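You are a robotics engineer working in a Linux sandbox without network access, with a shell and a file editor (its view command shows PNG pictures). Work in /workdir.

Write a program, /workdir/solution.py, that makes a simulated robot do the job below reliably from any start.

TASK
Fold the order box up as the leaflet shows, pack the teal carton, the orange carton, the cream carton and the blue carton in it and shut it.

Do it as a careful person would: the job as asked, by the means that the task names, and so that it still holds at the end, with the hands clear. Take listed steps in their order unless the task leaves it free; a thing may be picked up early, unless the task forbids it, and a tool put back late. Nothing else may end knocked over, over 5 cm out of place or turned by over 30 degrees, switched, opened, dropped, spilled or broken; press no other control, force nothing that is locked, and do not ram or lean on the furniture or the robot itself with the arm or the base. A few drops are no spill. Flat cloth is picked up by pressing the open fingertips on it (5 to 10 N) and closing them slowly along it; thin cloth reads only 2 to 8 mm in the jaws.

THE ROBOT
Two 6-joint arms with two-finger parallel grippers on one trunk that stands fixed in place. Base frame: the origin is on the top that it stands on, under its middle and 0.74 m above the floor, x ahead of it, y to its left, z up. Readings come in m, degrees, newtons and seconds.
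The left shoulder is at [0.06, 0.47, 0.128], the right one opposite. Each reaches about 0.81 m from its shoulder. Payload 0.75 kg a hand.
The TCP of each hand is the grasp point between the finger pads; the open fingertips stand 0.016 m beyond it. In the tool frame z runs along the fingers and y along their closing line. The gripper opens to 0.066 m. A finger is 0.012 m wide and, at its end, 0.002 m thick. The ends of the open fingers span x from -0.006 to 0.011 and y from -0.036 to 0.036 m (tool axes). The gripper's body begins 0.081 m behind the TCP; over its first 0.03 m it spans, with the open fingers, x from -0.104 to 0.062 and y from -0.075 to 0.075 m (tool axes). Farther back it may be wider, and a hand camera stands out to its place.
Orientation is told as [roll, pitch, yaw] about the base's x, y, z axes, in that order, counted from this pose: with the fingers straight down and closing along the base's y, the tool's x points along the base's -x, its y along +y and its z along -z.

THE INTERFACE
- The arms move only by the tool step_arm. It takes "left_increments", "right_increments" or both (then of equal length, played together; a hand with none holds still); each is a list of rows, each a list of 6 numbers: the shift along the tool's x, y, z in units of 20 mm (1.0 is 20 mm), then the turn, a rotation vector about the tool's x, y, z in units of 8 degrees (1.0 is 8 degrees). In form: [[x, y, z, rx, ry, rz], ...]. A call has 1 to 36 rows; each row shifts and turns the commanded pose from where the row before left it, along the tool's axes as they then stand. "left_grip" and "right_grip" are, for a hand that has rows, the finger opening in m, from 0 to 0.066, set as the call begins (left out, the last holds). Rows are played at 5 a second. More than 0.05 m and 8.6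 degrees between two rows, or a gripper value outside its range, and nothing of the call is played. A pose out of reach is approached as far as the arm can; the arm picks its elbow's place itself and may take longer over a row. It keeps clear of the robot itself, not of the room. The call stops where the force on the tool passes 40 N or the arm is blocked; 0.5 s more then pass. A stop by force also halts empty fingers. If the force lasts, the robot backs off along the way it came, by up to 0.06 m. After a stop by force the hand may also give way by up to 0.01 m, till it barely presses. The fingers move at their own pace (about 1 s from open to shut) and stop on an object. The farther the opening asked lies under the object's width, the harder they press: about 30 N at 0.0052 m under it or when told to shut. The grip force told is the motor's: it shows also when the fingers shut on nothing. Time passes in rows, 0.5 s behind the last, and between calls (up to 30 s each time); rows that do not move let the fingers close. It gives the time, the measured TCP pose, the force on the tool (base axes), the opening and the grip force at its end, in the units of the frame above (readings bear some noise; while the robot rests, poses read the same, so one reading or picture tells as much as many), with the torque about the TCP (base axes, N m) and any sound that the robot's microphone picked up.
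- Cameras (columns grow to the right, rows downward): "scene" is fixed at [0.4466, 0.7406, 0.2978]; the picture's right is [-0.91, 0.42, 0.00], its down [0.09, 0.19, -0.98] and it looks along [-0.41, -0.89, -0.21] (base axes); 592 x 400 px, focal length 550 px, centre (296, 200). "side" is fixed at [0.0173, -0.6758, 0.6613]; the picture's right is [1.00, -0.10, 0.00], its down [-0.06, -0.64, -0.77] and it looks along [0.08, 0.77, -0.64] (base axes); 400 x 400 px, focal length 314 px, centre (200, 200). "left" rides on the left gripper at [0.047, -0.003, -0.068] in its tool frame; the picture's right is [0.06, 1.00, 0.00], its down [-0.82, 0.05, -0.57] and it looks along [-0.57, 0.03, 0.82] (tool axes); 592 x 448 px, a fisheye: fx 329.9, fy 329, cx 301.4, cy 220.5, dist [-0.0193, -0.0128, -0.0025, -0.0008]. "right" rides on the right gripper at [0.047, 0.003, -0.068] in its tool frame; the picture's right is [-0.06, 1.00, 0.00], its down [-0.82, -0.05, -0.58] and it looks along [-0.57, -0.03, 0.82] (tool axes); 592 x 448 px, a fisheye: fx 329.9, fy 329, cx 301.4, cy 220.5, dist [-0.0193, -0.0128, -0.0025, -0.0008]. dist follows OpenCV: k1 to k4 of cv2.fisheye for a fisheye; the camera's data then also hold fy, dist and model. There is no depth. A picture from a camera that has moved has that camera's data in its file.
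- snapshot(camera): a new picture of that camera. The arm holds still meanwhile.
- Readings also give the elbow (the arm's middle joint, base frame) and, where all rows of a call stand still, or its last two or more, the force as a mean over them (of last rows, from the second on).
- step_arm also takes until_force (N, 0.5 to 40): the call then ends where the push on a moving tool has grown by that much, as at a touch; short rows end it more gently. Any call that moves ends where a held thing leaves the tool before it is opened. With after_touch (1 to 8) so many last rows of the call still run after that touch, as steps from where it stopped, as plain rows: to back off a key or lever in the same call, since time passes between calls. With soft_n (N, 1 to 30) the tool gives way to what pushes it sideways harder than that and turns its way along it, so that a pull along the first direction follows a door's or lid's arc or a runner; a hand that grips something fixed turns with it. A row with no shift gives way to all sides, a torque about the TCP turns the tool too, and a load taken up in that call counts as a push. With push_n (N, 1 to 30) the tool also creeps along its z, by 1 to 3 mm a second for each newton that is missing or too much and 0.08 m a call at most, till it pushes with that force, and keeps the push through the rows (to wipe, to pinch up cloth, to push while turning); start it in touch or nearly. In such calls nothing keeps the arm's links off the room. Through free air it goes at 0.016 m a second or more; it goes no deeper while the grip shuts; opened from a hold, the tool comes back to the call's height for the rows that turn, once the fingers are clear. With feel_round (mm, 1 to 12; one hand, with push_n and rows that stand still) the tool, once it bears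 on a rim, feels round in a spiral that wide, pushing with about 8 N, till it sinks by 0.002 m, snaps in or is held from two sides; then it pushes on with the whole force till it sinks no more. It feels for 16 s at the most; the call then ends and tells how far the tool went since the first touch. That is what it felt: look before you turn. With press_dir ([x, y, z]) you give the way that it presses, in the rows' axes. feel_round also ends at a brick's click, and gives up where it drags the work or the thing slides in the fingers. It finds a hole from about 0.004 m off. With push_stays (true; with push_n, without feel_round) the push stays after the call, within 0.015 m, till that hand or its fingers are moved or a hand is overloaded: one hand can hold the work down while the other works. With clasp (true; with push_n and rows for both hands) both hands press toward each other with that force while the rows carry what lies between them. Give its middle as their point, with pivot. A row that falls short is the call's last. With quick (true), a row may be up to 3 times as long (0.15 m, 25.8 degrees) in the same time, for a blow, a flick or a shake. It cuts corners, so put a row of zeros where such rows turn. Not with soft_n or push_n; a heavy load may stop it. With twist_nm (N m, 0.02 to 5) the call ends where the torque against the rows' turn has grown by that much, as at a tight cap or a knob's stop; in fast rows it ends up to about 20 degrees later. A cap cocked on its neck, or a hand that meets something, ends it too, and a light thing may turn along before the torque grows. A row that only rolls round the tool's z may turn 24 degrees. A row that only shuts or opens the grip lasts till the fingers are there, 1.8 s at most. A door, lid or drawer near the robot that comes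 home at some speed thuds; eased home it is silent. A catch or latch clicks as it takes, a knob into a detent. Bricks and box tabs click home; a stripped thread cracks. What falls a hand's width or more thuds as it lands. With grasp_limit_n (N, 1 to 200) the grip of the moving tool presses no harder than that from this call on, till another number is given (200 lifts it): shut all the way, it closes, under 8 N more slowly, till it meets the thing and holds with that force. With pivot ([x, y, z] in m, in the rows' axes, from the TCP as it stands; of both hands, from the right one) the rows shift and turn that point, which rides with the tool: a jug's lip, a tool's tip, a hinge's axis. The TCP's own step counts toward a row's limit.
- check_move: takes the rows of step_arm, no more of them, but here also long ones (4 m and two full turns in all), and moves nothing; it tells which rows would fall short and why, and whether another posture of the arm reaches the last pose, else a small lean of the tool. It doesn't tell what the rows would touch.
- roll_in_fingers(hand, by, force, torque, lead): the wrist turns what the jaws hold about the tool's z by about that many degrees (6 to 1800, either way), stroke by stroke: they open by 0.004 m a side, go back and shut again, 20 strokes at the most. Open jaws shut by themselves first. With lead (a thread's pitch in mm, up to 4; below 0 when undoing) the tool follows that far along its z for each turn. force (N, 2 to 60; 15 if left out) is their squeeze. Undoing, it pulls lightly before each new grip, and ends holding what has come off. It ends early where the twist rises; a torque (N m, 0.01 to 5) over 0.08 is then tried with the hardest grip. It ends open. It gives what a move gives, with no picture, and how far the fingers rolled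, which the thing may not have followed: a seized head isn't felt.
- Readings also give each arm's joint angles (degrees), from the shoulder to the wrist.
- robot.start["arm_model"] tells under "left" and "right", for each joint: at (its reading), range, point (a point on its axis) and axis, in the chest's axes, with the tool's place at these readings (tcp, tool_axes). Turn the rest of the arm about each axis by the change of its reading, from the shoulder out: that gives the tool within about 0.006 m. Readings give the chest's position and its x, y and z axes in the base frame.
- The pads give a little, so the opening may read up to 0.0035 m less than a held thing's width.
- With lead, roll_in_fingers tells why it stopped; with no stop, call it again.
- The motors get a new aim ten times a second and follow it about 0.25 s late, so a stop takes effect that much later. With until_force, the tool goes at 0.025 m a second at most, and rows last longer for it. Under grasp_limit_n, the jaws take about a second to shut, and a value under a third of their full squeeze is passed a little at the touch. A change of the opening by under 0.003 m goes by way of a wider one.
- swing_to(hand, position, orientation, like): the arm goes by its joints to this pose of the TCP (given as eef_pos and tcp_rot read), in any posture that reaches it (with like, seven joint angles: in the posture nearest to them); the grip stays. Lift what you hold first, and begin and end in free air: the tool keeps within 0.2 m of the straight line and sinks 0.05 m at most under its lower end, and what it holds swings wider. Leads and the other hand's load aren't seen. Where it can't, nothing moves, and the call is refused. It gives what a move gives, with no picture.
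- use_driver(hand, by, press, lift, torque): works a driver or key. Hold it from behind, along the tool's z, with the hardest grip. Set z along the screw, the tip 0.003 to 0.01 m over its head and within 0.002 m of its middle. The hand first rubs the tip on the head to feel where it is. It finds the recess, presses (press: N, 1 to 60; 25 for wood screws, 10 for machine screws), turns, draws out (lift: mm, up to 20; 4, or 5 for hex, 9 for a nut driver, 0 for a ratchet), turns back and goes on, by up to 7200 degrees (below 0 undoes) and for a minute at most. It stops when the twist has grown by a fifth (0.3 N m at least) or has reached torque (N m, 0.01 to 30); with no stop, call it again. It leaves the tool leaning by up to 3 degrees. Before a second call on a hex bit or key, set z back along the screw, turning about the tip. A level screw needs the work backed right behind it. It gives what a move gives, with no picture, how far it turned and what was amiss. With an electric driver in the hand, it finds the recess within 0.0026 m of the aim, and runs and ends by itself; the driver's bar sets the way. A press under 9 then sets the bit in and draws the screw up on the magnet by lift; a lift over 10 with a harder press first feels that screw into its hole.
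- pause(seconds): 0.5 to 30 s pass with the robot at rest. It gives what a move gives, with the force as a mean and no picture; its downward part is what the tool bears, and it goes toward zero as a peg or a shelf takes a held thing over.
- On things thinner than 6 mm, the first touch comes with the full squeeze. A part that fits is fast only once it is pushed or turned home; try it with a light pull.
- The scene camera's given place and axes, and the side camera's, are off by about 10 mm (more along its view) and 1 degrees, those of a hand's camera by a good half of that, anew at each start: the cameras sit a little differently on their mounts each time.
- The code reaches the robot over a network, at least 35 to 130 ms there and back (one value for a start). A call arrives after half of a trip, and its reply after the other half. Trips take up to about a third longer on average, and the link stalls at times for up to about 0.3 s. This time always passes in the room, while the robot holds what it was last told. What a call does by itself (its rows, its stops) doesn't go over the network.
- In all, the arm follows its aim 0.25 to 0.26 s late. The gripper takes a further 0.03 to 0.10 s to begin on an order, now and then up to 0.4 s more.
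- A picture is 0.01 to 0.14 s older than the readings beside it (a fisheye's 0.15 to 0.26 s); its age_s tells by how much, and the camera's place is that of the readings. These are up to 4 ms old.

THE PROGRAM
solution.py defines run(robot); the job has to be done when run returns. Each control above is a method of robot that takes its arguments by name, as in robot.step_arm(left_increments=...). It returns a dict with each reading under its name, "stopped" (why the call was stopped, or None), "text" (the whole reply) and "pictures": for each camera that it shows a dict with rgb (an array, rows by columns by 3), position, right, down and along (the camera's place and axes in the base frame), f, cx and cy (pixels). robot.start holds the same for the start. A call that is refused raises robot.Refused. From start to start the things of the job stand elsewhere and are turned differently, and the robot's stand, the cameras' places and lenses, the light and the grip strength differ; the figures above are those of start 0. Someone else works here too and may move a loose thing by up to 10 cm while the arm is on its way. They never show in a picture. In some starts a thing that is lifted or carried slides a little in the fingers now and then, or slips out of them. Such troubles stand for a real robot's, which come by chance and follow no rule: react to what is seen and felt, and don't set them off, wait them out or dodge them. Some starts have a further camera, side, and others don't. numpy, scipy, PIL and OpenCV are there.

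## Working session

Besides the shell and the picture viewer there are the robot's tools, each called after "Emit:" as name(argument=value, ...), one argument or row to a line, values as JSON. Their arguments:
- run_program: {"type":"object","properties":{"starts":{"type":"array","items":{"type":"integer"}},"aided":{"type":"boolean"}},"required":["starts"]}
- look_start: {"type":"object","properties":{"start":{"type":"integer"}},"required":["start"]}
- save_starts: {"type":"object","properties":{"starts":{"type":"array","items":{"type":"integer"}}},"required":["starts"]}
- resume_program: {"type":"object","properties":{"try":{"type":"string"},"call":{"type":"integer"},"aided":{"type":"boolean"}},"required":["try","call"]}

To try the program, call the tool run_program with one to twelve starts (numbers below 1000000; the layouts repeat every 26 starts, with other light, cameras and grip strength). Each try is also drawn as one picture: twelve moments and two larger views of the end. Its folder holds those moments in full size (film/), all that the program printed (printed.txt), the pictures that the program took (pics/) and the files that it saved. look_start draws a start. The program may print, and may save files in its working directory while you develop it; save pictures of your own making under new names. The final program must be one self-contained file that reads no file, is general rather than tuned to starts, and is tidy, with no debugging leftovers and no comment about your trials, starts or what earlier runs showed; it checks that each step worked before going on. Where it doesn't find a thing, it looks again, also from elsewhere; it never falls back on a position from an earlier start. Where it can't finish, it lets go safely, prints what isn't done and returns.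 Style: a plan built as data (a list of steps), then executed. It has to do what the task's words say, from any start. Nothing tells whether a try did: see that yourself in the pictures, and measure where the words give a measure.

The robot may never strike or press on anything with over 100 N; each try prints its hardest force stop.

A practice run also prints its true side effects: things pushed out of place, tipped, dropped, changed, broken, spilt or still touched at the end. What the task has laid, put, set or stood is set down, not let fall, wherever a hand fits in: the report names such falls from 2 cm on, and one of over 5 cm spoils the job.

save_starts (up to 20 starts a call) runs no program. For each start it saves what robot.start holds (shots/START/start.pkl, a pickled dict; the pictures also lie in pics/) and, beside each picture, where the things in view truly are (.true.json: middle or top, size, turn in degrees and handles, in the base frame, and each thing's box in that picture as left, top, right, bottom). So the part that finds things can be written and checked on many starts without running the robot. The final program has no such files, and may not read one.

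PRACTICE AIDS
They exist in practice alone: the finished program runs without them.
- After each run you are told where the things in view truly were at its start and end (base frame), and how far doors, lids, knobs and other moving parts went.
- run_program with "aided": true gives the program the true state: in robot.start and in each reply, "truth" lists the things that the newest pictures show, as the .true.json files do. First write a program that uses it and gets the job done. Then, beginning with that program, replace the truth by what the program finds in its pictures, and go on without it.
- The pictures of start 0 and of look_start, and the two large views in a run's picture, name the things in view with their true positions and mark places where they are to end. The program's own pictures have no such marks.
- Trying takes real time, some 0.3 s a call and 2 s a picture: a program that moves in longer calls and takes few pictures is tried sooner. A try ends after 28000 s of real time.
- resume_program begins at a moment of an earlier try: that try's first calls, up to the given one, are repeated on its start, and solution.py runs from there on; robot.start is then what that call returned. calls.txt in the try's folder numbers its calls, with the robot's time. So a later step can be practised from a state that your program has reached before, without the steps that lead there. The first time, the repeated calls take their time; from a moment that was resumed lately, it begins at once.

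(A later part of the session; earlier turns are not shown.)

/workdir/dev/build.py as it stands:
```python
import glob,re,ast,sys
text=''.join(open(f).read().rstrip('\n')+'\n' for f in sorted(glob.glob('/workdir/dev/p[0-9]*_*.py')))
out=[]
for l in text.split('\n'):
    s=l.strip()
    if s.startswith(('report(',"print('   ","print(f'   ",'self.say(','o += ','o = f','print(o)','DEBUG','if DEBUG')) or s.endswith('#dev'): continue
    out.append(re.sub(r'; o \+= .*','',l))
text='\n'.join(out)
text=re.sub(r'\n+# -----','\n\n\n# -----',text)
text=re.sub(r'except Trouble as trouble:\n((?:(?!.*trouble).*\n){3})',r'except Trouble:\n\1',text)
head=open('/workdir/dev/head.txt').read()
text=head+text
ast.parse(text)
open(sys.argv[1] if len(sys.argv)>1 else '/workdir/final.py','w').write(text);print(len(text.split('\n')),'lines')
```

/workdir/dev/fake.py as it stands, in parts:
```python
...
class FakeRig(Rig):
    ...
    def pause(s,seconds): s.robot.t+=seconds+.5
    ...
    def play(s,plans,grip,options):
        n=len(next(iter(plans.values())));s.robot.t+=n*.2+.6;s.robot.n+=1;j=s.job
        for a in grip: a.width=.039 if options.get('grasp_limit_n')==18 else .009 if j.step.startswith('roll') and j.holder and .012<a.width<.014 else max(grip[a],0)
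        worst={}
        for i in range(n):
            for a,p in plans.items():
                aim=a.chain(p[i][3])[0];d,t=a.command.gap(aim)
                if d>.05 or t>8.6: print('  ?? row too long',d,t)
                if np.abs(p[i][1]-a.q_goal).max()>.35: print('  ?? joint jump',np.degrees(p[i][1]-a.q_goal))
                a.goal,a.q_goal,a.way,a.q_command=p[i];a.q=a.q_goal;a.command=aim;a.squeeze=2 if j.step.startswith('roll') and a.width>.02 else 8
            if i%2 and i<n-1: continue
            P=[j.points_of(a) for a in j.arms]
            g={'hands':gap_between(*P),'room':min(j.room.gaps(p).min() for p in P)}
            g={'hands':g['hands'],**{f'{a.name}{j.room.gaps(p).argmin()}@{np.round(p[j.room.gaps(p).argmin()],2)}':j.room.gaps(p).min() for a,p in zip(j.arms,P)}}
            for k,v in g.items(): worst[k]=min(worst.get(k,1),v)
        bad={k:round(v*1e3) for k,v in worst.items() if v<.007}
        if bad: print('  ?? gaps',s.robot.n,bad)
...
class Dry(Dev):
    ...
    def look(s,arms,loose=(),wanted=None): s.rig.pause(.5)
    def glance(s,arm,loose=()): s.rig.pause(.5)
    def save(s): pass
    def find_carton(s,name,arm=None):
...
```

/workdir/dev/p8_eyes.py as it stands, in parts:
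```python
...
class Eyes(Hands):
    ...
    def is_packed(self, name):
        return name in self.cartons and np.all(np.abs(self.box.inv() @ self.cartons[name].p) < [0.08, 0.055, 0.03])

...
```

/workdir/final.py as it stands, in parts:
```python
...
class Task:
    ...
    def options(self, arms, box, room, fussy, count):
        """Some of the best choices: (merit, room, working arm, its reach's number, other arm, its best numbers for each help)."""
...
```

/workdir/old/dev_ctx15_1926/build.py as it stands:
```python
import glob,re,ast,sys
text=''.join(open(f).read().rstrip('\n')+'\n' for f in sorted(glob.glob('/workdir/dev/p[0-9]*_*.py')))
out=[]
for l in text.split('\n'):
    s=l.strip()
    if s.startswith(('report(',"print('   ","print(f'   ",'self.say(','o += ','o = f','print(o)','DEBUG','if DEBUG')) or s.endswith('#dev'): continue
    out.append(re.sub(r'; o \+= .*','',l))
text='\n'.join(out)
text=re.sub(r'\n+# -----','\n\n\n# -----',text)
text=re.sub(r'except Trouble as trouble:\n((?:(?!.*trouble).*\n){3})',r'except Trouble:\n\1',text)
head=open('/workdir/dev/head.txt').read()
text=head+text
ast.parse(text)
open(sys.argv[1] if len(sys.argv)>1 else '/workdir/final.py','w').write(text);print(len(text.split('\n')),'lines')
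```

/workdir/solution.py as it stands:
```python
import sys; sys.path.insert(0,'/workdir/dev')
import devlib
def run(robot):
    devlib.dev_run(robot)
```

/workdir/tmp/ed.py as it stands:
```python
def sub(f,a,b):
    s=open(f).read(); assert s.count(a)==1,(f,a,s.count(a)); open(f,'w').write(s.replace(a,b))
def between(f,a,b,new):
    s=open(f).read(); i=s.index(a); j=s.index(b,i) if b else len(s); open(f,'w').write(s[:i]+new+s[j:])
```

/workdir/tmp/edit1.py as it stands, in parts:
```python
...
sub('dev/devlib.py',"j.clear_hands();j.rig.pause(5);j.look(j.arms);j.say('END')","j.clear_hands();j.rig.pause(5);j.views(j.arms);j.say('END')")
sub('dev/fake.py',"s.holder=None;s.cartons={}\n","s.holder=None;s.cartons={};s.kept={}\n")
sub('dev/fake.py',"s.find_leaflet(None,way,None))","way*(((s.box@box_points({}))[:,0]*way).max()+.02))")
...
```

```bash
cd /workdir; cat dev/p9_plan.py; cat dev/devlib.py
```

```text
# ---------------------------------------------------------------- the plan

Step = collections.namedtuple("Step", "words task action settings result least")


def make_plan(packer):
    """The steps: their names, how the hands can do them, what they do, the angles that they leave and the least that will do."""
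    plan = [Step(f"fold the {side} side up", side_task, "fold_side", dict(name=f"{side} side", top=152, seconds=8),
                 {f"{side} side": 90, f"{side} front ear": -32, f"{side} back ear": -32}, {f"{side} side": 84})
            for side in ("left", "right")]
    plan += [Step(f"turn the {ear} in", ear_task, "fold_ear", dict(name=ear, top=160), {ear: 86}, {ear: 72})
             for ear in ("right front ear", "right back ear", "left back ear", "left front ear")]
    plan += [Step("bend the front wall up", bend_task, "bend_front", {}, roll_state(25, 60), {"front": 15, "top + inner": 45}),
             Step("roll the inner wall into its slots", roll_task, "roll_front", {},
                  {**roll_state(90, 180), "left side": 90, "right side": 90}, {"front": 80, "top + inner": 150}),
             Step("crease the back wall", tipping_task, "crease_back", dict(top=33), {"back": 11}, {"back": 7})]
    plan += [Step(f"fold the {name} up", flap_task, "fold_flap", dict(name=name, top=top, seconds=seconds), {name: rest}, {name: least})
             for name, top, seconds, rest, least in (("flap", 116, 1, 60, 48), ("left wing", 160, 6, 90, 82), ("right wing", 160, 6, 90, 82))]
    plan += [Step("raise the lid", raising_task, "raise_lid", {}, {"back": 48, "lid": 6}, {"back": 30})]
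    plan += [Step(f"pack the {name} carton", packing_task, "pack", dict(name=name, hands=[packer]), {}, {}) for name in CARTONS]
    plan += [Step("shut the lid", shut_task, "shut", {}, {"back": 90, "lid": 90, "flap": 88}, {"front": 80, "back": 80, "back + lid": 175})]
    return plan


def make_charts(plan, angles, arms, room):
    """A chart for each step, worked out from the last one back."""
    befores, charts, later = [], [], np.zeros([len(axis) for axis in STATIONS])
    for step in plan:
        befores.append(angles)
        angles = {**angles, **step.result}
    for step, before in zip(plan[::-1], befores[::-1]):
        same = step.task is packing_task and step is not plan[-2]
        charts.insert(0, charts[0] if same else Chart(step.task(before, **step.settings), before, arms, room, later))
        later = charts[0].total
    return charts


def run(robot):
    job, plan = Job(robot), None
    try:
        job.survey()
        plan = make_plan(job.packer)
        for step, chart in zip(list(plan), make_charts(plan, job.angles, job.arms, job.room)):
            job.do(step, chart)
            plan.remove(step)
    except Trouble as trouble:
        print(f"Stopped: {trouble}. Not done: {', '.join(step.words for step in plan) if plan else 'the whole job'}.")
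    job.clear_hands()
import glob,pickle,time,sys,os
for _f in sorted(glob.glob('/workdir/dev/p[0-9]*_*.py')): exec(compile(open(_f).read(),_f,'exec'))
np.set_printoptions(precision=2,suppress=True,linewidth=200)
class Spy:
    """wraps robot: counts calls, keeps truth"""
    def __init__(s,robot,n=0):
        s.robot=robot;s.start=robot.start;s.Refused=robot.Refused;s.n=n;s.truth={};s.take(robot.start);s.last=robot.start
    def take(s,r):
        s.fresh=set()
        for t in r.get('truth') or []: n=t['name'].replace('order box ','');s.truth[n]=t;s.fresh.add(n)
    def __getattr__(s,name):
        def f(**k):
            r=getattr(s.robot,name)(**k);s.n+=1
            if name!='check_move': s.take(r)
            if name not in('snapshot','check_move'): s.last=r
            x=[l for l in r['text'].split('\n') if not l.startswith(('left_','right_','t:','chest','left joints','right joints','stops so far','taken'))]
            if x and name!='check_move': print('  !!',s.n,x)
            return r
        return f
    def box(s):
        t=s.truth['order box'];return on_table(t['centre'][0],t['centre'][1],t['yaw'])
    def ang(s):
        t=s.truth.get('order box')
        if not t: return ''
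        return f"box {t['centre']} {t['yaw']} t{t['tilt']} "+' '.join(''.join(w[0] for w in n.split())+f"={t['now']:.0f}"+('' if n in s.fresh else '?') for n,t in s.truth.items() if abs(t.get('now',0))>.7)
def report(rig,tag,box=None,arms=None):
    o=[]
    for a in arms or rig.arms.values():
        B=(box or Pose([0,0,0])).inv()
        o.append(f"{a.name[0]} at{np.round((B@a.tip.p)*1e3).astype(int)} e{np.round(B.R@(a.tip.p-a.goal.p)*1e3,1)} F{np.round(B.R@a.force).astype(int)} w{a.width*1e3:.1f} g{a.squeeze:.1f}")
    print(rig.robot.n,tag,' | '.join(o),rig.robot.ang())
def dump(rig,extra=None):
    pickle.dump(({n:a.__dict__ for n,a in rig.arms.items()},extra,rig.robot.truth),open(f'state{rig.robot.n}.pkl','wb'));print('STATE',rig.robot.n)
def load(robot,run,n):
    d,extra,truth=pickle.load(open(glob.glob(f'/workdir/runs/{run}*/state{n}.pkl')[0],'rb'))
    rig=Rig.__new__(Rig);rig.robot=Spy(robot,n);rig.robot.truth={**truth,**rig.robot.truth};rig.arms={};rig.clicks=0
    for k,v in d.items(): a=Arm.__new__(Arm);a.__dict__.update(v);rig.arms[k]=a
    return rig,extra

def room_for(layout,tray=None,leaf=None):
    if layout=='B': t=Pose([.12,-.23,0],rot_z(-90));leaf=Pose([leaf or .46,0,0],rot_y(30));table=(-.07,1)
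    else: t=Pose([.135,.195,0],rot_z(90));leaf=Pose([leaf or -.19,0,0],rot_z(180)@rot_y(30));table=(-1,.30)
    if tray: t=on_table(*tray['centre'][:2],tray['yaw'])
    return Room([(t,np.array([-.087,-.102,0]),np.array([.087,.102,.024])),(leaf,np.array([0,-.4,0]),np.array([.2,.4,.33]))],table)
def true_angles(R):
    o={}
    for n,t in R.truth.items():
        k={'front wall':'front','wall top':'top','inner wall':'inner','back wall':'back','lid flap':'flap'}.get(n,n.replace('lid ',''))
        if k in PANELS and 'now' in t and n in R.fresh: o[k]=t['now']
    return o
class Dev(Job):
    pics=True;off=None;step='';tag={}
    def views(s,arms):
        R=s.rig.robot;pic=s.rig.picture;K=[]
        def picture(c): p=pic(c);K.append((p,R.n,dict(R.truth),R.fresh));return p
        s.rig.picture=picture
        try: V=Job.views(s,arms)
        finally: del s.rig.picture
        for a,(p,n,T,fresh) in zip(arms,K):
            pickle.dump(dict(pic=p,arm=dict(a.__dict__),other=dict(s.other(a).__dict__),box=s.box,angles=dict(s.angles),cartons=dict(s.cartons),truth=T,fresh=fresh,off=s.off,step=s.step,group=K[0][1],**s.tag),open(f'v{n}.pkl','wb'))
        if len(K)>1: R.fresh=K[0][3]|K[1][3]
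        return V
    def take_over(s,fit,match):
        Job.take_over(s,fit,match);R=s.rig.robot
        if not R.truth or not s.off: return
        e=(s.off@R.box()).inv()@s.box;T=true_angles(R)
        print(f"   see{R.n} {s.tag.get('kind')} sh{match.share:.2f} am{match.amount:.0f} e({e.p[0]*1e3:.1f},{e.p[1]*1e3:.1f},{e.yaw:.1f})",*(f'{k}:{s.angles[k]:.0f}/{t:.0f}' for k,t in T.items() if not(k in('top','inner') and s.angles['top']==90) and abs(s.angles[k]-t)>(2.5 if k in s.tag.get('loose',()) else 6)))
    def glance(s,arm,loose=()):
        s.tag=dict(kind='glance',loose=list(loose));Job.glance(s,arm,loose)
    def look(s,arms,loose=(),wanted=None):
        s.tag=dict(kind='look',loose=list(loose),wanted=wanted,call=s.rig.robot.n);Job.look(s,arms,loose,wanted)
    def find_room(s,views):
        R=s.rig.robot;T=R.truth;s.tag={}
        if T: s.off=s.box@R.box().inv();print('   off',s.off.p*1e3,s.off.yaw)
        Job.find_room(s,views)
        if T: print('   tray e',((s.off@on_table(*T['picking tray']['centre'][:2],T['picking tray']['yaw'])).inv()@s.room.tray).p*1e3)
    def do(s,step,chart):
        s.step=step.words
        try: Job.do(s,step,chart)
        finally: s.save()
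    def find_carton(s,name,arm=None):
        s.tag=dict(kind='carton',carton=name,expected=s.cartons.get(name));p=Job.find_carton(s,name,arm);t=s.rig.robot.truth.get(name+' carton')
        if t:
            e=(s.off@Pose(np.subtract(t['centre'],[0,0,CARTONS[name][2]/2]),rot_z(t['yaw']))).inv()@p
            print('   carton',name,t['centre'],t['yaw'],t['tilt'],'e',e.p*1e3,round(wrap(e.yaw,180)),'in box',s.box.inv()@p.p*1e3,round(wrap(p.yaw-s.box.yaw)))
        return p
    def choose(s,task,box=None):
        def d(x): p=x.poses[1];return f'{x.arm.name[0]} c{x.cost*1e3:.0f} {np.round(p.p*1e3).astype(int)} z{np.round(p.R[:,2],1)} x{np.round(p.R[:,0],1)} q5 {np.degrees(np.abs(x.q[:,4]).min()):.0f}'
        r=Job.choose(s,task,box)
        if box in(None,s.box): print(f'   use room {r[0].room*1e3:.0f}',' || '.join(d(x) for x in r if x))
        return r
    def go(s,plan,charts):
        for step,chart in zip(plan,charts): s.do(step,chart)
    def save(s): dump(s.rig,{k:v for k,v in s.__dict__.items() if k not in('rig','arms','room','holder','kept')}|dict(roomspec=(s.room.blocks,s.room.table)))
    def say(s,tag): print('##',s.rig.robot.n,f"t={s.rig.robot.last['t']:.0f} cpu={time.process_time():.0f}",tag,s.rig.robot.ang(),flush=True)
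def resume(robot,run,n,cls=None):
    rig,extra=load(robot,run,n);j=(cls or Dev).__new__(cls or Dev);j.rig=rig;j.arms=list(rig.arms.values())
    for a in j.arms: a.shoulder=a.chain(np.zeros(6))[2][1];a.load=np.zeros((0,3))
    j.holder=None;j.cartons={};j.kept={}
    if isinstance(extra,dict):
        j.__dict__.update(extra)
        if 'roomspec' in extra: j.room=Room(*extra['roomspec'])
    else: j.box=extra;j.off=extra@rig.robot.box().inv();j.angles=dict.fromkeys(PANELS,0.)
    return j
def cached_charts(j,key,plan):
    import hashlib
    h=hashlib.md5(''.join(open(f).read() for f in sorted(glob.glob('/workdir/dev/p[56]_*.py'))).encode()+repr([(s.task.__name__,s.settings.get('top'),s.settings.get('place'),s.result) for s in plan]).encode()).hexdigest()[:8]
    f=f'/workdir/tmp/charts_{key}_{h}.pkl'
    if os.path.exists(f): return pickle.load(open(f,'rb'))
    c=make_charts(plan,dict.fromkeys(PANELS,0.),j.arms,j.room)
    try: pickle.dump(c,open(f,'wb'))
    except OSError: pass
    return c

LOG=[]
_take=Rig.take
def _logged(rig,reply):
    r=_take(rig,reply)
    if isinstance(rig.robot,Spy):
        LOG.append((rig.robot.n,{n:dict(q=a.q.copy(),qc=a.q_command.copy(),way=a.way.copy(),F=a.force,M=reply[n+'_moment'],w=a.width,g=a.squeeze,push=a.goal.push,e=a.tip.p-a.goal.p) for n,a in rig.arms.items()}))
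        if len(LOG)%10==0: pickle.dump(LOG,open('log.pkl','wb'))
    return r
Rig.take=_logged

def dev_run(robot,cls=None,stop=None):
    j=(cls or Dev)(Spy(robot))
    try:
        j.survey();j.say('survey');j.save()
        for a in j.arms: print('  ',np.degrees(a.errors[:6]),a.errors[6:9]*1e3,np.degrees(a.errors[9:12]),a.errors[24:]*1e3)
        if stop==0: return
        plan=make_plan(j.packer);charts=make_charts(plan,dict(j.angles),j.arms,j.room)
        itinerary(j,plan,charts)
        j.go(plan[:stop],charts)
    except Trouble as e: print('GAVE UP',e)
    finally: pickle.dump(LOG,open('log.pkl','wb'))
    j.clear_hands();j.rig.pause(5);j.views(j.arms);j.say('END');print(' '*2500+'.')
def itinerary(j,plan,charts):
    box=j.box;o=[]
    for st,c in zip(plan,charts):
        cell=cell_of(box)
        if c.there[cell]>c.total[cell]:
            r=c.route(box);box=r[-1];o.append(f'\n   ->({box.p[0]*100:.0f},{box.p[1]*100:.0f},{box.yaw:.0f})n{len(r)} toll{max(c.toll[cell_of(b)] for b in r):.0f}/{c.toll[cell]:.0f}')
        o.append(''.join(w[0] for w in st.words.replace('the ','').split())+f':{c.task.room_at(j.arms,box,j.room)*1e3:.0f}')
    print(f'total {charts[0].total[cell_of(j.box)]:.0f}',*o)
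def go_on(robot,run,n,first,last=None,cls=None):
    j=resume(robot,run,n,cls);plan=make_plan(j.packer);charts=cached_charts(j,run,plan)
    itinerary(j,plan[first:],charts[first:])
    try: j.go(plan[first:last],charts[first:last])
    except Trouble as e: print('GAVE UP',e)
    finally: pickle.dump(LOG,open('log.pkl','wb'))
    return j
```

```bash
cd /workdir; python3 - <<'E'
import sys; sys.path.insert(0,'tmp')
from ed import *
sub('dev/fake.py',"        worst={}\n","        worst={}\n        if options.get('grasp_limit_n')==6: s.clicks+=1\n")
sub('dev/fake.py',"    def glance(s,arm,loose=()): s.rig.pause(.5)","    def glance(s,arm,loose=()): s.rig.pause(.5)\n    def is_packed(s,name): return True")
E
(OMP_NUM_THREADS=1 python3 dev/fake.py 0 go > tmp/dry0.txt 2>&1 &) ; OMP_NUM_THREADS=1 python3 dev/fake.py 2 go > tmp/dry2.txt 2>&1; sleep 10; grep -v '^   \(use\|over\|shift\)' tmp/dry0.txt | cut -c1-160 | tail -40;  grep -v '^   \(use\|over\|shift\)' tmp/dry2.txt | cut -c1-160 | tail -40
```

```text
0 charts 1.8532715
total 164 
   ->(22,-12,100)n3 toll0/0 flsu:20 frsu:15 trfei:20 trbei:20 
   ->(20,-8,120)n3 toll1/0 tlbei:17 tlfei:20 
   ->(20,-18,40)n8 toll1/1 bfwu:20 
   ->(22,-12,80)n4 toll0/1 riwiis:17 
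   ->(4,-18,-60)n17 toll1/0 cbw:20 ffu:20 flwu:20 frwu:18 
   ->(20,0,-150)n13 toll1/1 rl:18 ptc:20 poc:20 pcc:20 pbc:20 sl:20
## 26 fold the left side up t=70 cpu=3
## 41 fold the right side up t=116 cpu=4
## 50 turn the right front ear in t=142 cpu=4
## 60 turn the right back ear in t=171 cpu=5
## 75 turn the left back ear in t=212 cpu=7
## 85 turn the left front ear in t=241 cpu=8
## 107 bend the front wall up t=299 cpu=9
## 139 roll the inner wall into its slots t=362 cpu=13
## 158 crease the back wall t=410 cpu=14
## 177 fold the flap up t=445 cpu=14
## 195 fold the left wing up t=484 cpu=14
## 214 fold the right wing up t=523 cpu=16
## 228 raise the lid t=568 cpu=16
  ?? gaps 231 {'left0@[0.21 0.16 0.02]': 0}
  ?? gaps 232 {'left0@[0.2  0.15 0.02]': 0}
  ?? gaps 233 {'left0@[0.2  0.15 0.02]': 0}
## 237 pack the teal carton t=584 cpu=17
  ?? gaps 240 {'left0@[0.2  0.23 0.02]': 0}
  ?? gaps 241 {'left0@[0.19 0.23 0.02]': 0}
  ?? gaps 242 {'left0@[0.19 0.23 0.02]': 0}
## 246 pack the orange carton t=600 cpu=17
  ?? gaps 250 {'left0@[0.11 0.15 0.02]': 0}
  ?? gaps 251 {'left0@[0.11 0.15 0.02]': 0}
  ?? gaps 252 {'left0@[0.11 0.15 0.02]': 0}
## 256 pack the cream carton t=619 cpu=17
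  ?? gaps 259 {'left0@[0.11 0.23 0.02]': 0}
  ?? gaps 260 {'left0@[0.1  0.23 0.02]': 0}
  ?? gaps 261 {'left0@[0.1  0.23 0.02]': 0}
## 265 pack the blue carton t=635 cpu=18
## 283 shut the lid t=672 cpu=18
rss 255
2 charts 1.7286041
total 84 flsu:20 
   ->(16,10,-60)n4 toll0/3 frsu:13 trfei:20 trbei:20 
   ->(32,0,10)n9 toll3/0 tlbei:16 tlfei:20 bfwu:16 riwiis:20 
   ->(34,-10,50)n5 toll1/0 cbw:20 ffu:20 flwu:20 frwu:18 rl:15 ptc:20 poc:20 pcc:20 pbc:20 sl:18
## 16 fold the left side up t=47 cpu=2
## 34 fold the right side up t=101 cpu=2
## 43 turn the right front ear in t=129 cpu=2
## 52 turn the right back ear in t=157 cpu=3
## 71 turn the left back ear in t=205 cpu=8
## 80 turn the left front ear in t=232 cpu=9
## 97 bend the front wall up t=278 cpu=9
## 124 roll the inner wall into its slots t=330 cpu=10
## 144 crease the back wall t=375 cpu=13
## 163 fold the flap up t=412 cpu=15
## 182 fold the left wing up t=452 cpu=15
## 203 fold the right wing up t=495 cpu=17
## 210 raise the lid t=523 cpu=17
  ?? gaps 215 {'right0@[ 0.05 -0.19  0.02]': 0}
  ?? gaps 216 {'right0@[ 0.06 -0.19  0.02]': 0}
  ?? gaps 217 {'right0@[ 0.06 -0.19  0.02]': 0}
## 222 pack the teal carton t=543 cpu=18
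  ?? gaps 225 {'right0@[ 0.05 -0.26  0.02]': 0}
  ?? gaps 226 {'right0@[ 0.06 -0.27  0.02]': 0}
  ?? gaps 227 {'right0@[ 0.06 -0.27  0.02]': 0}
## 233 pack the orange carton t=562 cpu=18
  ?? gaps 237 {'right0@[ 0.15 -0.19  0.02]': 0}
  ?? gaps 238 {'right0@[ 0.16 -0.19  0.02]': 0}
  ?? gaps 239 {'right0@[ 0.16 -0.19  0.02]': 0}
## 244 pack the cream carton t=582 cpu=19
  ?? gaps 247 {'right0@[ 0.14 -0.27  0.02]': 0}
  ?? gaps 248 {'right0@[ 0.15 -0.28  0.02]': 0}
  ?? gaps 249 {'right0@[ 0.15 -0.28  0.02]': 0}
## 253 pack the blue carton t=598 cpu=19
## 271 shut the lid t=636 cpu=19
rss 229
```

```bash
cd /workdir; cat dev/p8_eyes.py; cat dev/p7_hands.py
```

```text
# ---------------------------------------------------------------- the eyes

# Lookouts of the hands: x, y toward the arm's own side, z, heading from straight across, lean and spin.
OVERVIEWS = [(0.2, 0.25, 0.22, 0, 0, 0), (0.27, 0.24, 0.25, -30, 0, 0), (0.19, 0.27, 0.25, 35, 0, 0)]
SIGHTINGS = [(0.22, 0.15, 0.1, 0, 0, 0), (0.24, 0.16, 0.06, 0, 30, 0), (0.23, 0.15, 0.1, 0, 30, 55), (0.19, 0.15, 0.1, 0, 0, -50),
             (0.21, 0.15, 0.1, 0, 30, -70), (0.22, 0.16, 0.12, 0, -10, 40)]


class Eyes(Hands):
    """Finding things and keeping track of them."""

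    def views(self, arms):
        """Pictures of hand cameras, taken once the arms have come to rest."""
        self.rig.pause(0.5)
        for arm in arms:
            if arm is not self.holder:
                arm.learn_trailing()
        return [View(self.rig.picture(arm.name), arm, self.other(arm)) for arm in arms]

    @staticmethod
    def lookout(arm, x, y, z, heading, lean=0, spin=0):
        side = np.sign(arm.shoulder[1])
        return Pose([x, y * side, z], hand_rot((heading - 90) * side, lean, spin * side))

    def survey(self):
        """Finds the flat blank and what stands round it, and learns the arms' errors."""
        for arm in self.arms:
            self.rig.sync(arm)
        for overview in OVERVIEWS:
            self.rig.move({arm: [self.lookout(arm, *overview)] for arm in self.arms}, grip=dict.fromkeys(self.arms, OPEN), pace=0.03)
            views = self.views(self.arms)
            self.box = find_blank(views)
            if self.box and self.learn_errors(views):
                self.find_room(views)
                return
        raise Trouble("the flat order box is not to be seen")

    def learn_errors(self, views):
        """Looks at the blank from many sides; tells whether these sightings agree."""
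        sightings, tips = [], {arm: [] for arm in self.arms}

        def add(views):
            for view in views:
                fit, tip = fit_flat(view, self.box), fingertips_in_camera(view)
                sightings.extend([(view, *fit)] if fit else [])
                tips[view.arm].extend([tip] if tip is not None else [])

        add(views)
        self.box, _ = calibrate(self.arms, sightings, tips, self.box)
        middle = np.clip((self.box @ [0, (0.21 - self.box.p[0]) / self.box.R[0, 1], 0])[1], -0.07, 0.07)
        for sighting in SIGHTINGS:
            try:
                self.rig.move({arm: [self.lookout(arm, *sighting).shifted([0, middle, 0])] for arm in self.arms}, pace=0.03)
                add(self.views(self.arms))
            except Trouble as trouble:
                print('   skipped', trouble)
                for arm in self.arms:
                    self.rig.sync(arm)
        self.box, misses = calibrate(self.arms, sightings, tips, self.box)
        print('   misses', misses, np.array([s[0].share for s in sightings]))
        agreeing = [view.arm for (view, *_), miss in zip(sightings, misses) if miss < 5]
        return all(agreeing.count(arm) >= 5 and tips[arm] for arm in self.arms)

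    def find_room(self, views):
        """Finds the tray with the cartons, the table's edge beyond the blank's front and the leaflet beyond its lid."""
        way, flat = np.sign(self.box.R[0, 1]), list(panel_blocks(self.box, {}).values())
        self.rig.move({arm: [self.lookout(arm, 0.2, 0.23, 0.2, 0), self.lookout(arm, 0.18 + 0.1 * way, 0.23, 0.2, 70 * way)]
                       for arm in self.arms}, pace=0.03)
        ahead = self.views(self.arms)
        leaflet = find_leaflet(ahead, self.box, way)
        self.room = Room([leaflet], (-1, 1))
        for more in itertools.chain([views + ahead], self.overviews()):
            tray = find_thing(TRAY, more, flat)
            if tray:
                break
        else:
            raise Trouble("the tray is not to be seen")
        tray = (tray, np.array([-0.087, -0.102, -CARD]), np.array([0.087, 0.102, 0.021]))
        edge = find_table_edge(views, self.box.p[0], -way, flat + [tray])
        self.room = Room([tray, leaflet], sorted((edge, way)))
        self.packer = "left" if tray[0].p[1] > 0 else "right"
        print('   room', tray[0].p * 1e3, tray[0].yaw, edge)

    def overviews(self, middle=0.0):
        """Views from one pair of lookouts after the other."""
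        for overview in OVERVIEWS:
            for arm in sorted(self.arms, key=lambda each: -each.tip.p[2]):
                with contextlib.suppress(Trouble):
                    tip = self.lookout(arm, *overview).shifted([0, middle, 0])
                    self.travel(arm, tip, arm.joints_along(tip)[0])
                    self.open_wide(arm)
            yield self.views(self.arms)

    def views_of_tray(self):
        """Views from one lookout above the tray after the other, then from farther off."""
        arm = self.rig.arms[self.packer]
        for heading in (0, 45, -45):
            with contextlib.suppress(Trouble):
                tip = self.lookout(arm, 0, 0, 0.12, heading)
                tip = tip.shifted(self.room.tray.p + 0.08 * tip.R[:, 0])
                self.travel(arm, tip, arm.joints_along(tip)[0], tip @ BODY)
                self.open_wide(arm)
                yield self.views([arm])
        yield from self.overviews()

    def open_wide(self, arm):
        """Takes empty fingers out of their camera's view."""
        if arm.width < OPEN - 0.004 and not len(arm.load):
            self.rig.move({arm: [arm.goal] * 3}, grip={arm: OPEN})

    def fit_box(self, views, loose, reach):
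        """Fits the box to views. The loose creases may stand anyhow, and the box up to some distance from where it was."""
        state, floor = box_state(self.box, self.angles), 6 if self.angles["floor"] else 0.2
        spread = np.r_[0.004, 0.004, 1e-5, 1.5, floor, [15 if name in loose else 2 for name in CREASES]]
        free = np.r_[[False] * 5, [name in loose for name in CREASES]]
        low, high = (np.r_[state[:5], [ends.get(name.split()[-1], usual) for name in CREASES]]
                     for ends, usual in (({"ear": -45}, -3), ({"top": 92, "inner": 125}, 100)))

        def draw(random):
            chance, drawn = random.random(len(state)), np.where(free, random.uniform(low, high), state + random.normal(0, 14, len(state)))
            drawn[(chance > np.where(free, 0.55, 0.1)) | (np.arange(len(state)) < 5)] = np.nan
            if chance[0] < (0.7 if reach > 0.02 else 0.25):
                drawn[:4] = state[:4] + random.uniform(-1, 1, 4) * [1, 1, 0, 300] * reach * random.uniform(0.3, 1)
            return drawn

        cartons = [block for name, pose in self.cartons.items() for block in SHAPES[name].blocks([pose])]
        fit = Fit(BOX, views, state, spread, cartons)
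        match = fit.search(fit.settle(), draw, int(8 + 25 * min(len(loose), 4) + 3000 * max(reach - 0.015, 0)))
        return fit, match

    def is_packed(self, name):
        return name in self.cartons and np.all(np.abs(self.box.inv() @ self.cartons[name].p) < [0.08, 0.055, 0.03])

    def place_box(self, box):
        """Takes note of where the box is; the cartons in it have come along."""
        self.cartons.update({name: box @ self.box.inv() @ pose for name, pose in self.cartons.items() if self.is_packed(name)})
        self.box = box

    def take_over(self, fit, match):
        x, y, _, yaw, _, *angles = fit.state(match)
        self.place_box(on_table(x, y, yaw))
        self.angles.update(zip(CREASES, angles))
        if self.angles["front"] > 80 and self.angles["top"] + self.angles["inner"] > 150:
            self.angles.update(roll_state(90, 180))

    def glance(self, arm, loose=()):
        """Looks at the box from where a hand is, for that hand. The holding hand goes on by what it has seen itself."""
        fit, match = self.fit_box(self.views([arm]), loose, 0.012)
        if match.share < 0.9 and match.amount > 10:
            raise Moved("the box does not look as it should")
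        self.kept = {} if arm is self.holder else {self.holder: self.kept.get(self.holder, self.box)}
        self.take_over(fit, match)

    def look(self, arms, loose=(), wanted=None):
        """Looks at the box from where the hands are, and from elsewhere if that leaves doubt or does not show the wanted angles."""
        views, wanted, self.kept = [], wanted or {}, {}
        sums = [np.r_[np.zeros(5), [name in names.split(" + ") for name in CREASES]] for names in wanted]
        for count, more in enumerate(itertools.chain([self.views(arms)], self.overviews(np.clip(self.box.p[1], -0.06, 0.06)))):
            views += more
            fit, match = self.fit_box(views, loose, 0.015)
            if match.share < 1.65:
                fit, match = max((fit, match), self.fit_box(views, loose, 0.05 + 0.06 * count), key=lambda pair: pair[1].score)
            clear = max(fit.doubt(match, np.eye(4)[i]) for i in (0, 1)) < 0.003 and all(fit.doubt(match, each) < 4 for each in sums)
            shown = all(fit.state(match) @ each >= least for each, least in zip(sums, wanted.values()))
            print('   look', count, np.array(match[:3]), clear, shown)
            if clear and (shown or count) and match.share > (1.9 if wanted else 1.7) - 0.22 * count:
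                return self.take_over(fit, match)
        raise Trouble("the box is not to be made out")

    def find_carton(self, name, arm=None):
        """Looks for a carton from where a hand is, or else from above the tray, and then also for those that are yet to be packed."""
        expected, views = self.cartons.pop(name, None), []
        others = [*panel_blocks(self.box, self.angles).values()]
        for more in itertools.chain([self.views([arm])] if arm else [], self.views_of_tray()):
            views += more
            pose = find_thing(SHAPES[name], views, others, expected)
            if pose:
                for other in [] if arm else list(CARTONS)[list(CARTONS).index(name) + 1:]:
                    self.cartons.pop(other, None)
                    if seen := find_thing(SHAPES[other], views, others):
                        self.cartons[other] = seen
                self.cartons[name] = pose
                return pose
        raise Trouble(f"the {name} carton is not to be seen")


# ---------------------------------------------------------------- the hands

DETOURS = sorted((np.array([x * far, y * far, z]) for x, y in itertools.product((0, 1, -1), repeat=2)
                  for far, z in ((0.04, 0.05), (0.08, 0.08), (0.13, 0.1), (0.05, 0.15))), key=np.linalg.norm)


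class Hands:
    """Travel, holding and the other moves that all steps share."""

    def __init__(self, robot):
        self.rig = Rig(robot)
        self.arms = list(self.rig.arms.values())
        self.box, self.angles, self.cartons, self.room, self.holder = None, dict.fromkeys(PANELS, 0.0), {}, None, None
        self.kept = {}  # for the holding hand, the box's pose as that hand has seen it

    def move(self, paths, **options):
        """Leads the arms through poses of the box frame."""
        self.rig.move({arm: [self.kept.get(arm, self.box) @ pose for pose in path] for arm, path in paths.items()}, **options)

    def other(self, arm):
        return self.arms[arm is self.arms[0]]

    def choose(self, task, box=None):
        return task.choose(self.arms, box or self.box, self.room)

    @staticmethod
    def points_of(arm):
        return arm_points(arm, arm.q, arm.tip, arm.width, GUARD - 0.003)

    def find_way(self, arm, tip, q):
        """Stops of a free way to a pose of the base frame: direct, or by a place above or beside one of its ends or both."""
        blocks, others = panel_blocks(self.box, self.angles).values(), cKDTree(self.points_of(self.other(arm)))

        def room_at(joints):
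            points = np.vstack([arm_points(arm, q, arm.true_tool(q, arm.way) @ Pose(TIP), arm.width) for q in joints])
            return min(others.query(points, distance_upper_bound=ROOMY)[0].min() - 0.004, points[:, 2].min(),
                       self.room.gaps(points).min(), *(gaps_to_block(points, *block).min() for block in blocks))

        def is_free(a, b):
            count = 3 + int(np.abs(b - a).max() / 0.13 + np.abs(b - a)[:3].max() / 0.05)
            return room_at(np.linspace(a, b, count)[1:-1]) > wanted

        def places_near(end, seed):
            for detour in DETOURS:
                with contextlib.suppress(Trouble):
                    joints = arm.joints_for(end.shifted(detour), seed, arm.way)
                    if room_at([joints]) > 0.008 and is_free(seed, joints):
                        yield end.shifted(detour), joints

        wanted = np.clip(0.7 * room_at([arm.q, q]), 0.001, 0.008)
        if is_free(arm.q, q):
            return [(tip, q)]
        outward, inward = [], []
        for first, last in itertools.zip_longest(places_near(arm.tip, arm.q), places_near(tip, q)):
            ways = [[stop] for stop in (last, first) if stop]
            outward += [first] if first else []
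            ways += [[stop, last] for stop in outward[-4:] if last] + [[first, stop] for stop in inward[-3:] if first]
            inward += [last] if last else []
            for stops in ways:
                joints = [arm.q] + [stop[1] for stop in stops] + [q]
                if all(is_free(a, b) for a, b in zip(joints[len(stops) - 1:], joints[len(stops):3])):
                    return stops + [(tip, q)]
        return None

    def travel(self, arm, tip, q, needs=None):
        """Swings an arm to a pose of the base frame. The other arm makes way for this, and for the points needed afterward."""
        other = self.other(arm)
        stops = self.find_way(arm, tip, q)
        crowded = needs is not None and gap_between(needs, self.points_of(other)) < 0.014
        if (crowded or not stops) and needs is not None and other is not self.holder:
            self.park(other)
            stops = self.find_way(arm, tip, q)
        if not stops:
            raise Trouble(f"the {arm.name} arm finds no free way")
        for stop in stops:
            self.rig.swing(arm, *stop)

    def park(self, arm):
        tip = parking_place(arm)
        if arm.goal.gap(tip)[0] > 0.01:
            self.travel(arm, tip, arm.joints_along(tip)[0])

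    def lift(self, arm, by=HOVER, **options):
        here = arm.goal.pressing(0)
        self.rig.move({arm: [here, here.shifted(UP * by)]}, pace=0.03, **options)

    def land(self, arm, path, **options):
        """Comes down gently on the last pose of a path; returns how much higher than that it has come to rest."""
        end = path[-1]
        self.move({arm: path[:-1] + [end.shifted(UP * z) for z in (0.016, 0.008, 0.004, 0.001)] + [end.shifted(UP * -0.002).pressing(1)]},
                  pace=0.015, **options)
        return arm.tip.p[2] - (self.box @ end).p[2]

    def let_go(self):
        """Takes the holding hand off the box."""
        arm, self.holder = self.holder, None
        if arm.width > 0.0008:
            self.rig.move({arm: [arm.goal.pressing(0)] * 2}, grip={arm: 0.03}, grasp_limit_n=200)
        self.lift(arm)

    def withdraw(self, arm):
        """Takes a hand back along its fingers from whatever it touches; tells whether it has come free."""
        here = arm.tip
        apart = (here.p - self.other(arm).tip.p) * [1, 1, 0]
        if arm.width < 0.015 and len(arm.load):
            arm.load = arm.load[:0]
        if arm.width > 0.0008 and not len(arm.load):
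            with contextlib.suppress(Trouble):
                self.rig.move({arm: [here] * 3}, grip={arm: min(2 * arm.width + 0.012, OPEN)}, grasp_limit_n=200)
        for away in (0.02 * UP - 0.05 * here.R[:, 2], 0.06 * UP, 0.04 * (UP + apart / np.linalg.norm(apart)), 0.02 * UP):
            with contextlib.suppress(Trouble):
                if here.p[2] < 0.16:
                    self.rig.move({arm: [here] * bool(arm.goal.push.any()) + [here.shifted(away)]})
                self.rig.sync(arm)
                return True
        return False
```

```bash
cd /workdir; python3 dev/build.py; python3 -m pyflakes final.py 2>&1 | head; grep -n "print(\|report\|#" final.py | grep -v "# ------" | cut -c1-200; cp final.py solution.py
```

```text
2295 lines
python3.13: No module named pyflakes
22:TIP = np.array([0.0038, 0.0, 0.016])  # middle of the fingertips, in the tool frame
127:JOINTS = [0, 1, 3, 4, 5, 6]  # the third reading is no joint
148:        self.way, self.load = np.zeros(6), np.zeros((0, 3))  # way: how each joint moved last; load: points round a thing in the hand
282:# For each joint: friction, friction per N m, sag per N m and a constant.
285:STIFFNESS = np.array([95.0, 250.0, 240.0, 70.0, 80.0, 40.0])  # N m per radian
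286:# Joint offsets, the camera's shift and turn on its mount, flex per N m, play, and the shift of the arm's foot.
402:# Box frame: the origin lies under the middle of the floor, u (x) runs to the box's right, v (y) toward its lid.
404:CARD, SPACING = 0.003, 0.003  # the card's thickness; the distance between marks on an edge
454:        self.turns = np.eye(len(panels), dtype=bool)  # for each panel, the creases that move it
502:# The cartons: length, width and height, and the place of each in the box.
506:# Their tints: red and blue against green, the spread of these, and by how much being brighter than the ground counts.
742:REACH = 36  # pixels that are searched on either side of a mark
744:NUDGE = np.r_[0.0012, 0.0012, 0.0013, np.radians([0.3] * 3)]  # how far a camera may be from where it is reckoned to be
746:# The kinds of marks: what a step down and a step up in whiteness count there, and what it costs if there is neither.
950:GUARD = 0.057  # radius round a forearm that the robot keeps the other arm out of
1001:            mast = [np.where(points[..., 2] > 0.014, gaps_to_rod(points, *rod), 1) for rod in MAST]  # flat card slides under it
1046:        lever = np.abs((box @ self.P[:, 1] - arm.shoulder) @ np.cross(UP, box.R @ self.push))  # the first joint is the softest
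1102:        if self.fetching:  # the hand has to get at the tray, and from there to the box without climbing over the lid
1123:# The box has to be moved about for the hands to get at it. Its stations lie on a grid of x, y and yaw; costs are in seconds.
1159:        self.effort = 1 if angles["left side"] > 50 else 3  # the flat blank is harder to move
1353:# While the rear finger stands behind the raised front wall, the other one rolls the inner wall over the ears.
1354:# Height of the rear fingertip, the hand's lean and its opening.
1442:RAISING = [(4, 0), (45, 0), (90, 0), (90, 25)]  # angles of the back wall and the lid
1457:CLOSING = [(30, 0), (60, 0), (90, 0), (90, 40), (90, 64), (90, 78)]  # angles of the back wall and the lid
1458:# Place (v, z) of the fingers whose flank stands against the front wall at first and then turns the flap in, and its overhang.
1461:TAPER = {0: 23, 180: 23, 90: 12, -90: 19}  # of the shut fingers' flank that faces the box, by the hand's spin
1503:        self.kept = {}  # for the holding hand, the box's pose as that hand has seen it
1610:# Lookouts of the hands: x, y toward the arm's own side, z, heading from straight across, lean and spin.
1829:            if route and np.all(np.less(self.box.gap(route[-1]), np.multiply((0.003, 1.2), count + 1))):  # as near as it gets
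2032:            if lean > 20 and arm.tip.p[2] > pose.p[2] + 0.007:  # the fingertip is stuck in the crease
2067:            if self.rig.clicks == clicks and arm.squeeze > 10:  # stalled jaws ease only when told to open
2223:                print(f"{step.words}: {trouble}")
2293:        print(f"Stopped: {trouble}. Not done: {', '.join(step.words for step in plan) if plan else 'the whole job'}.")
```

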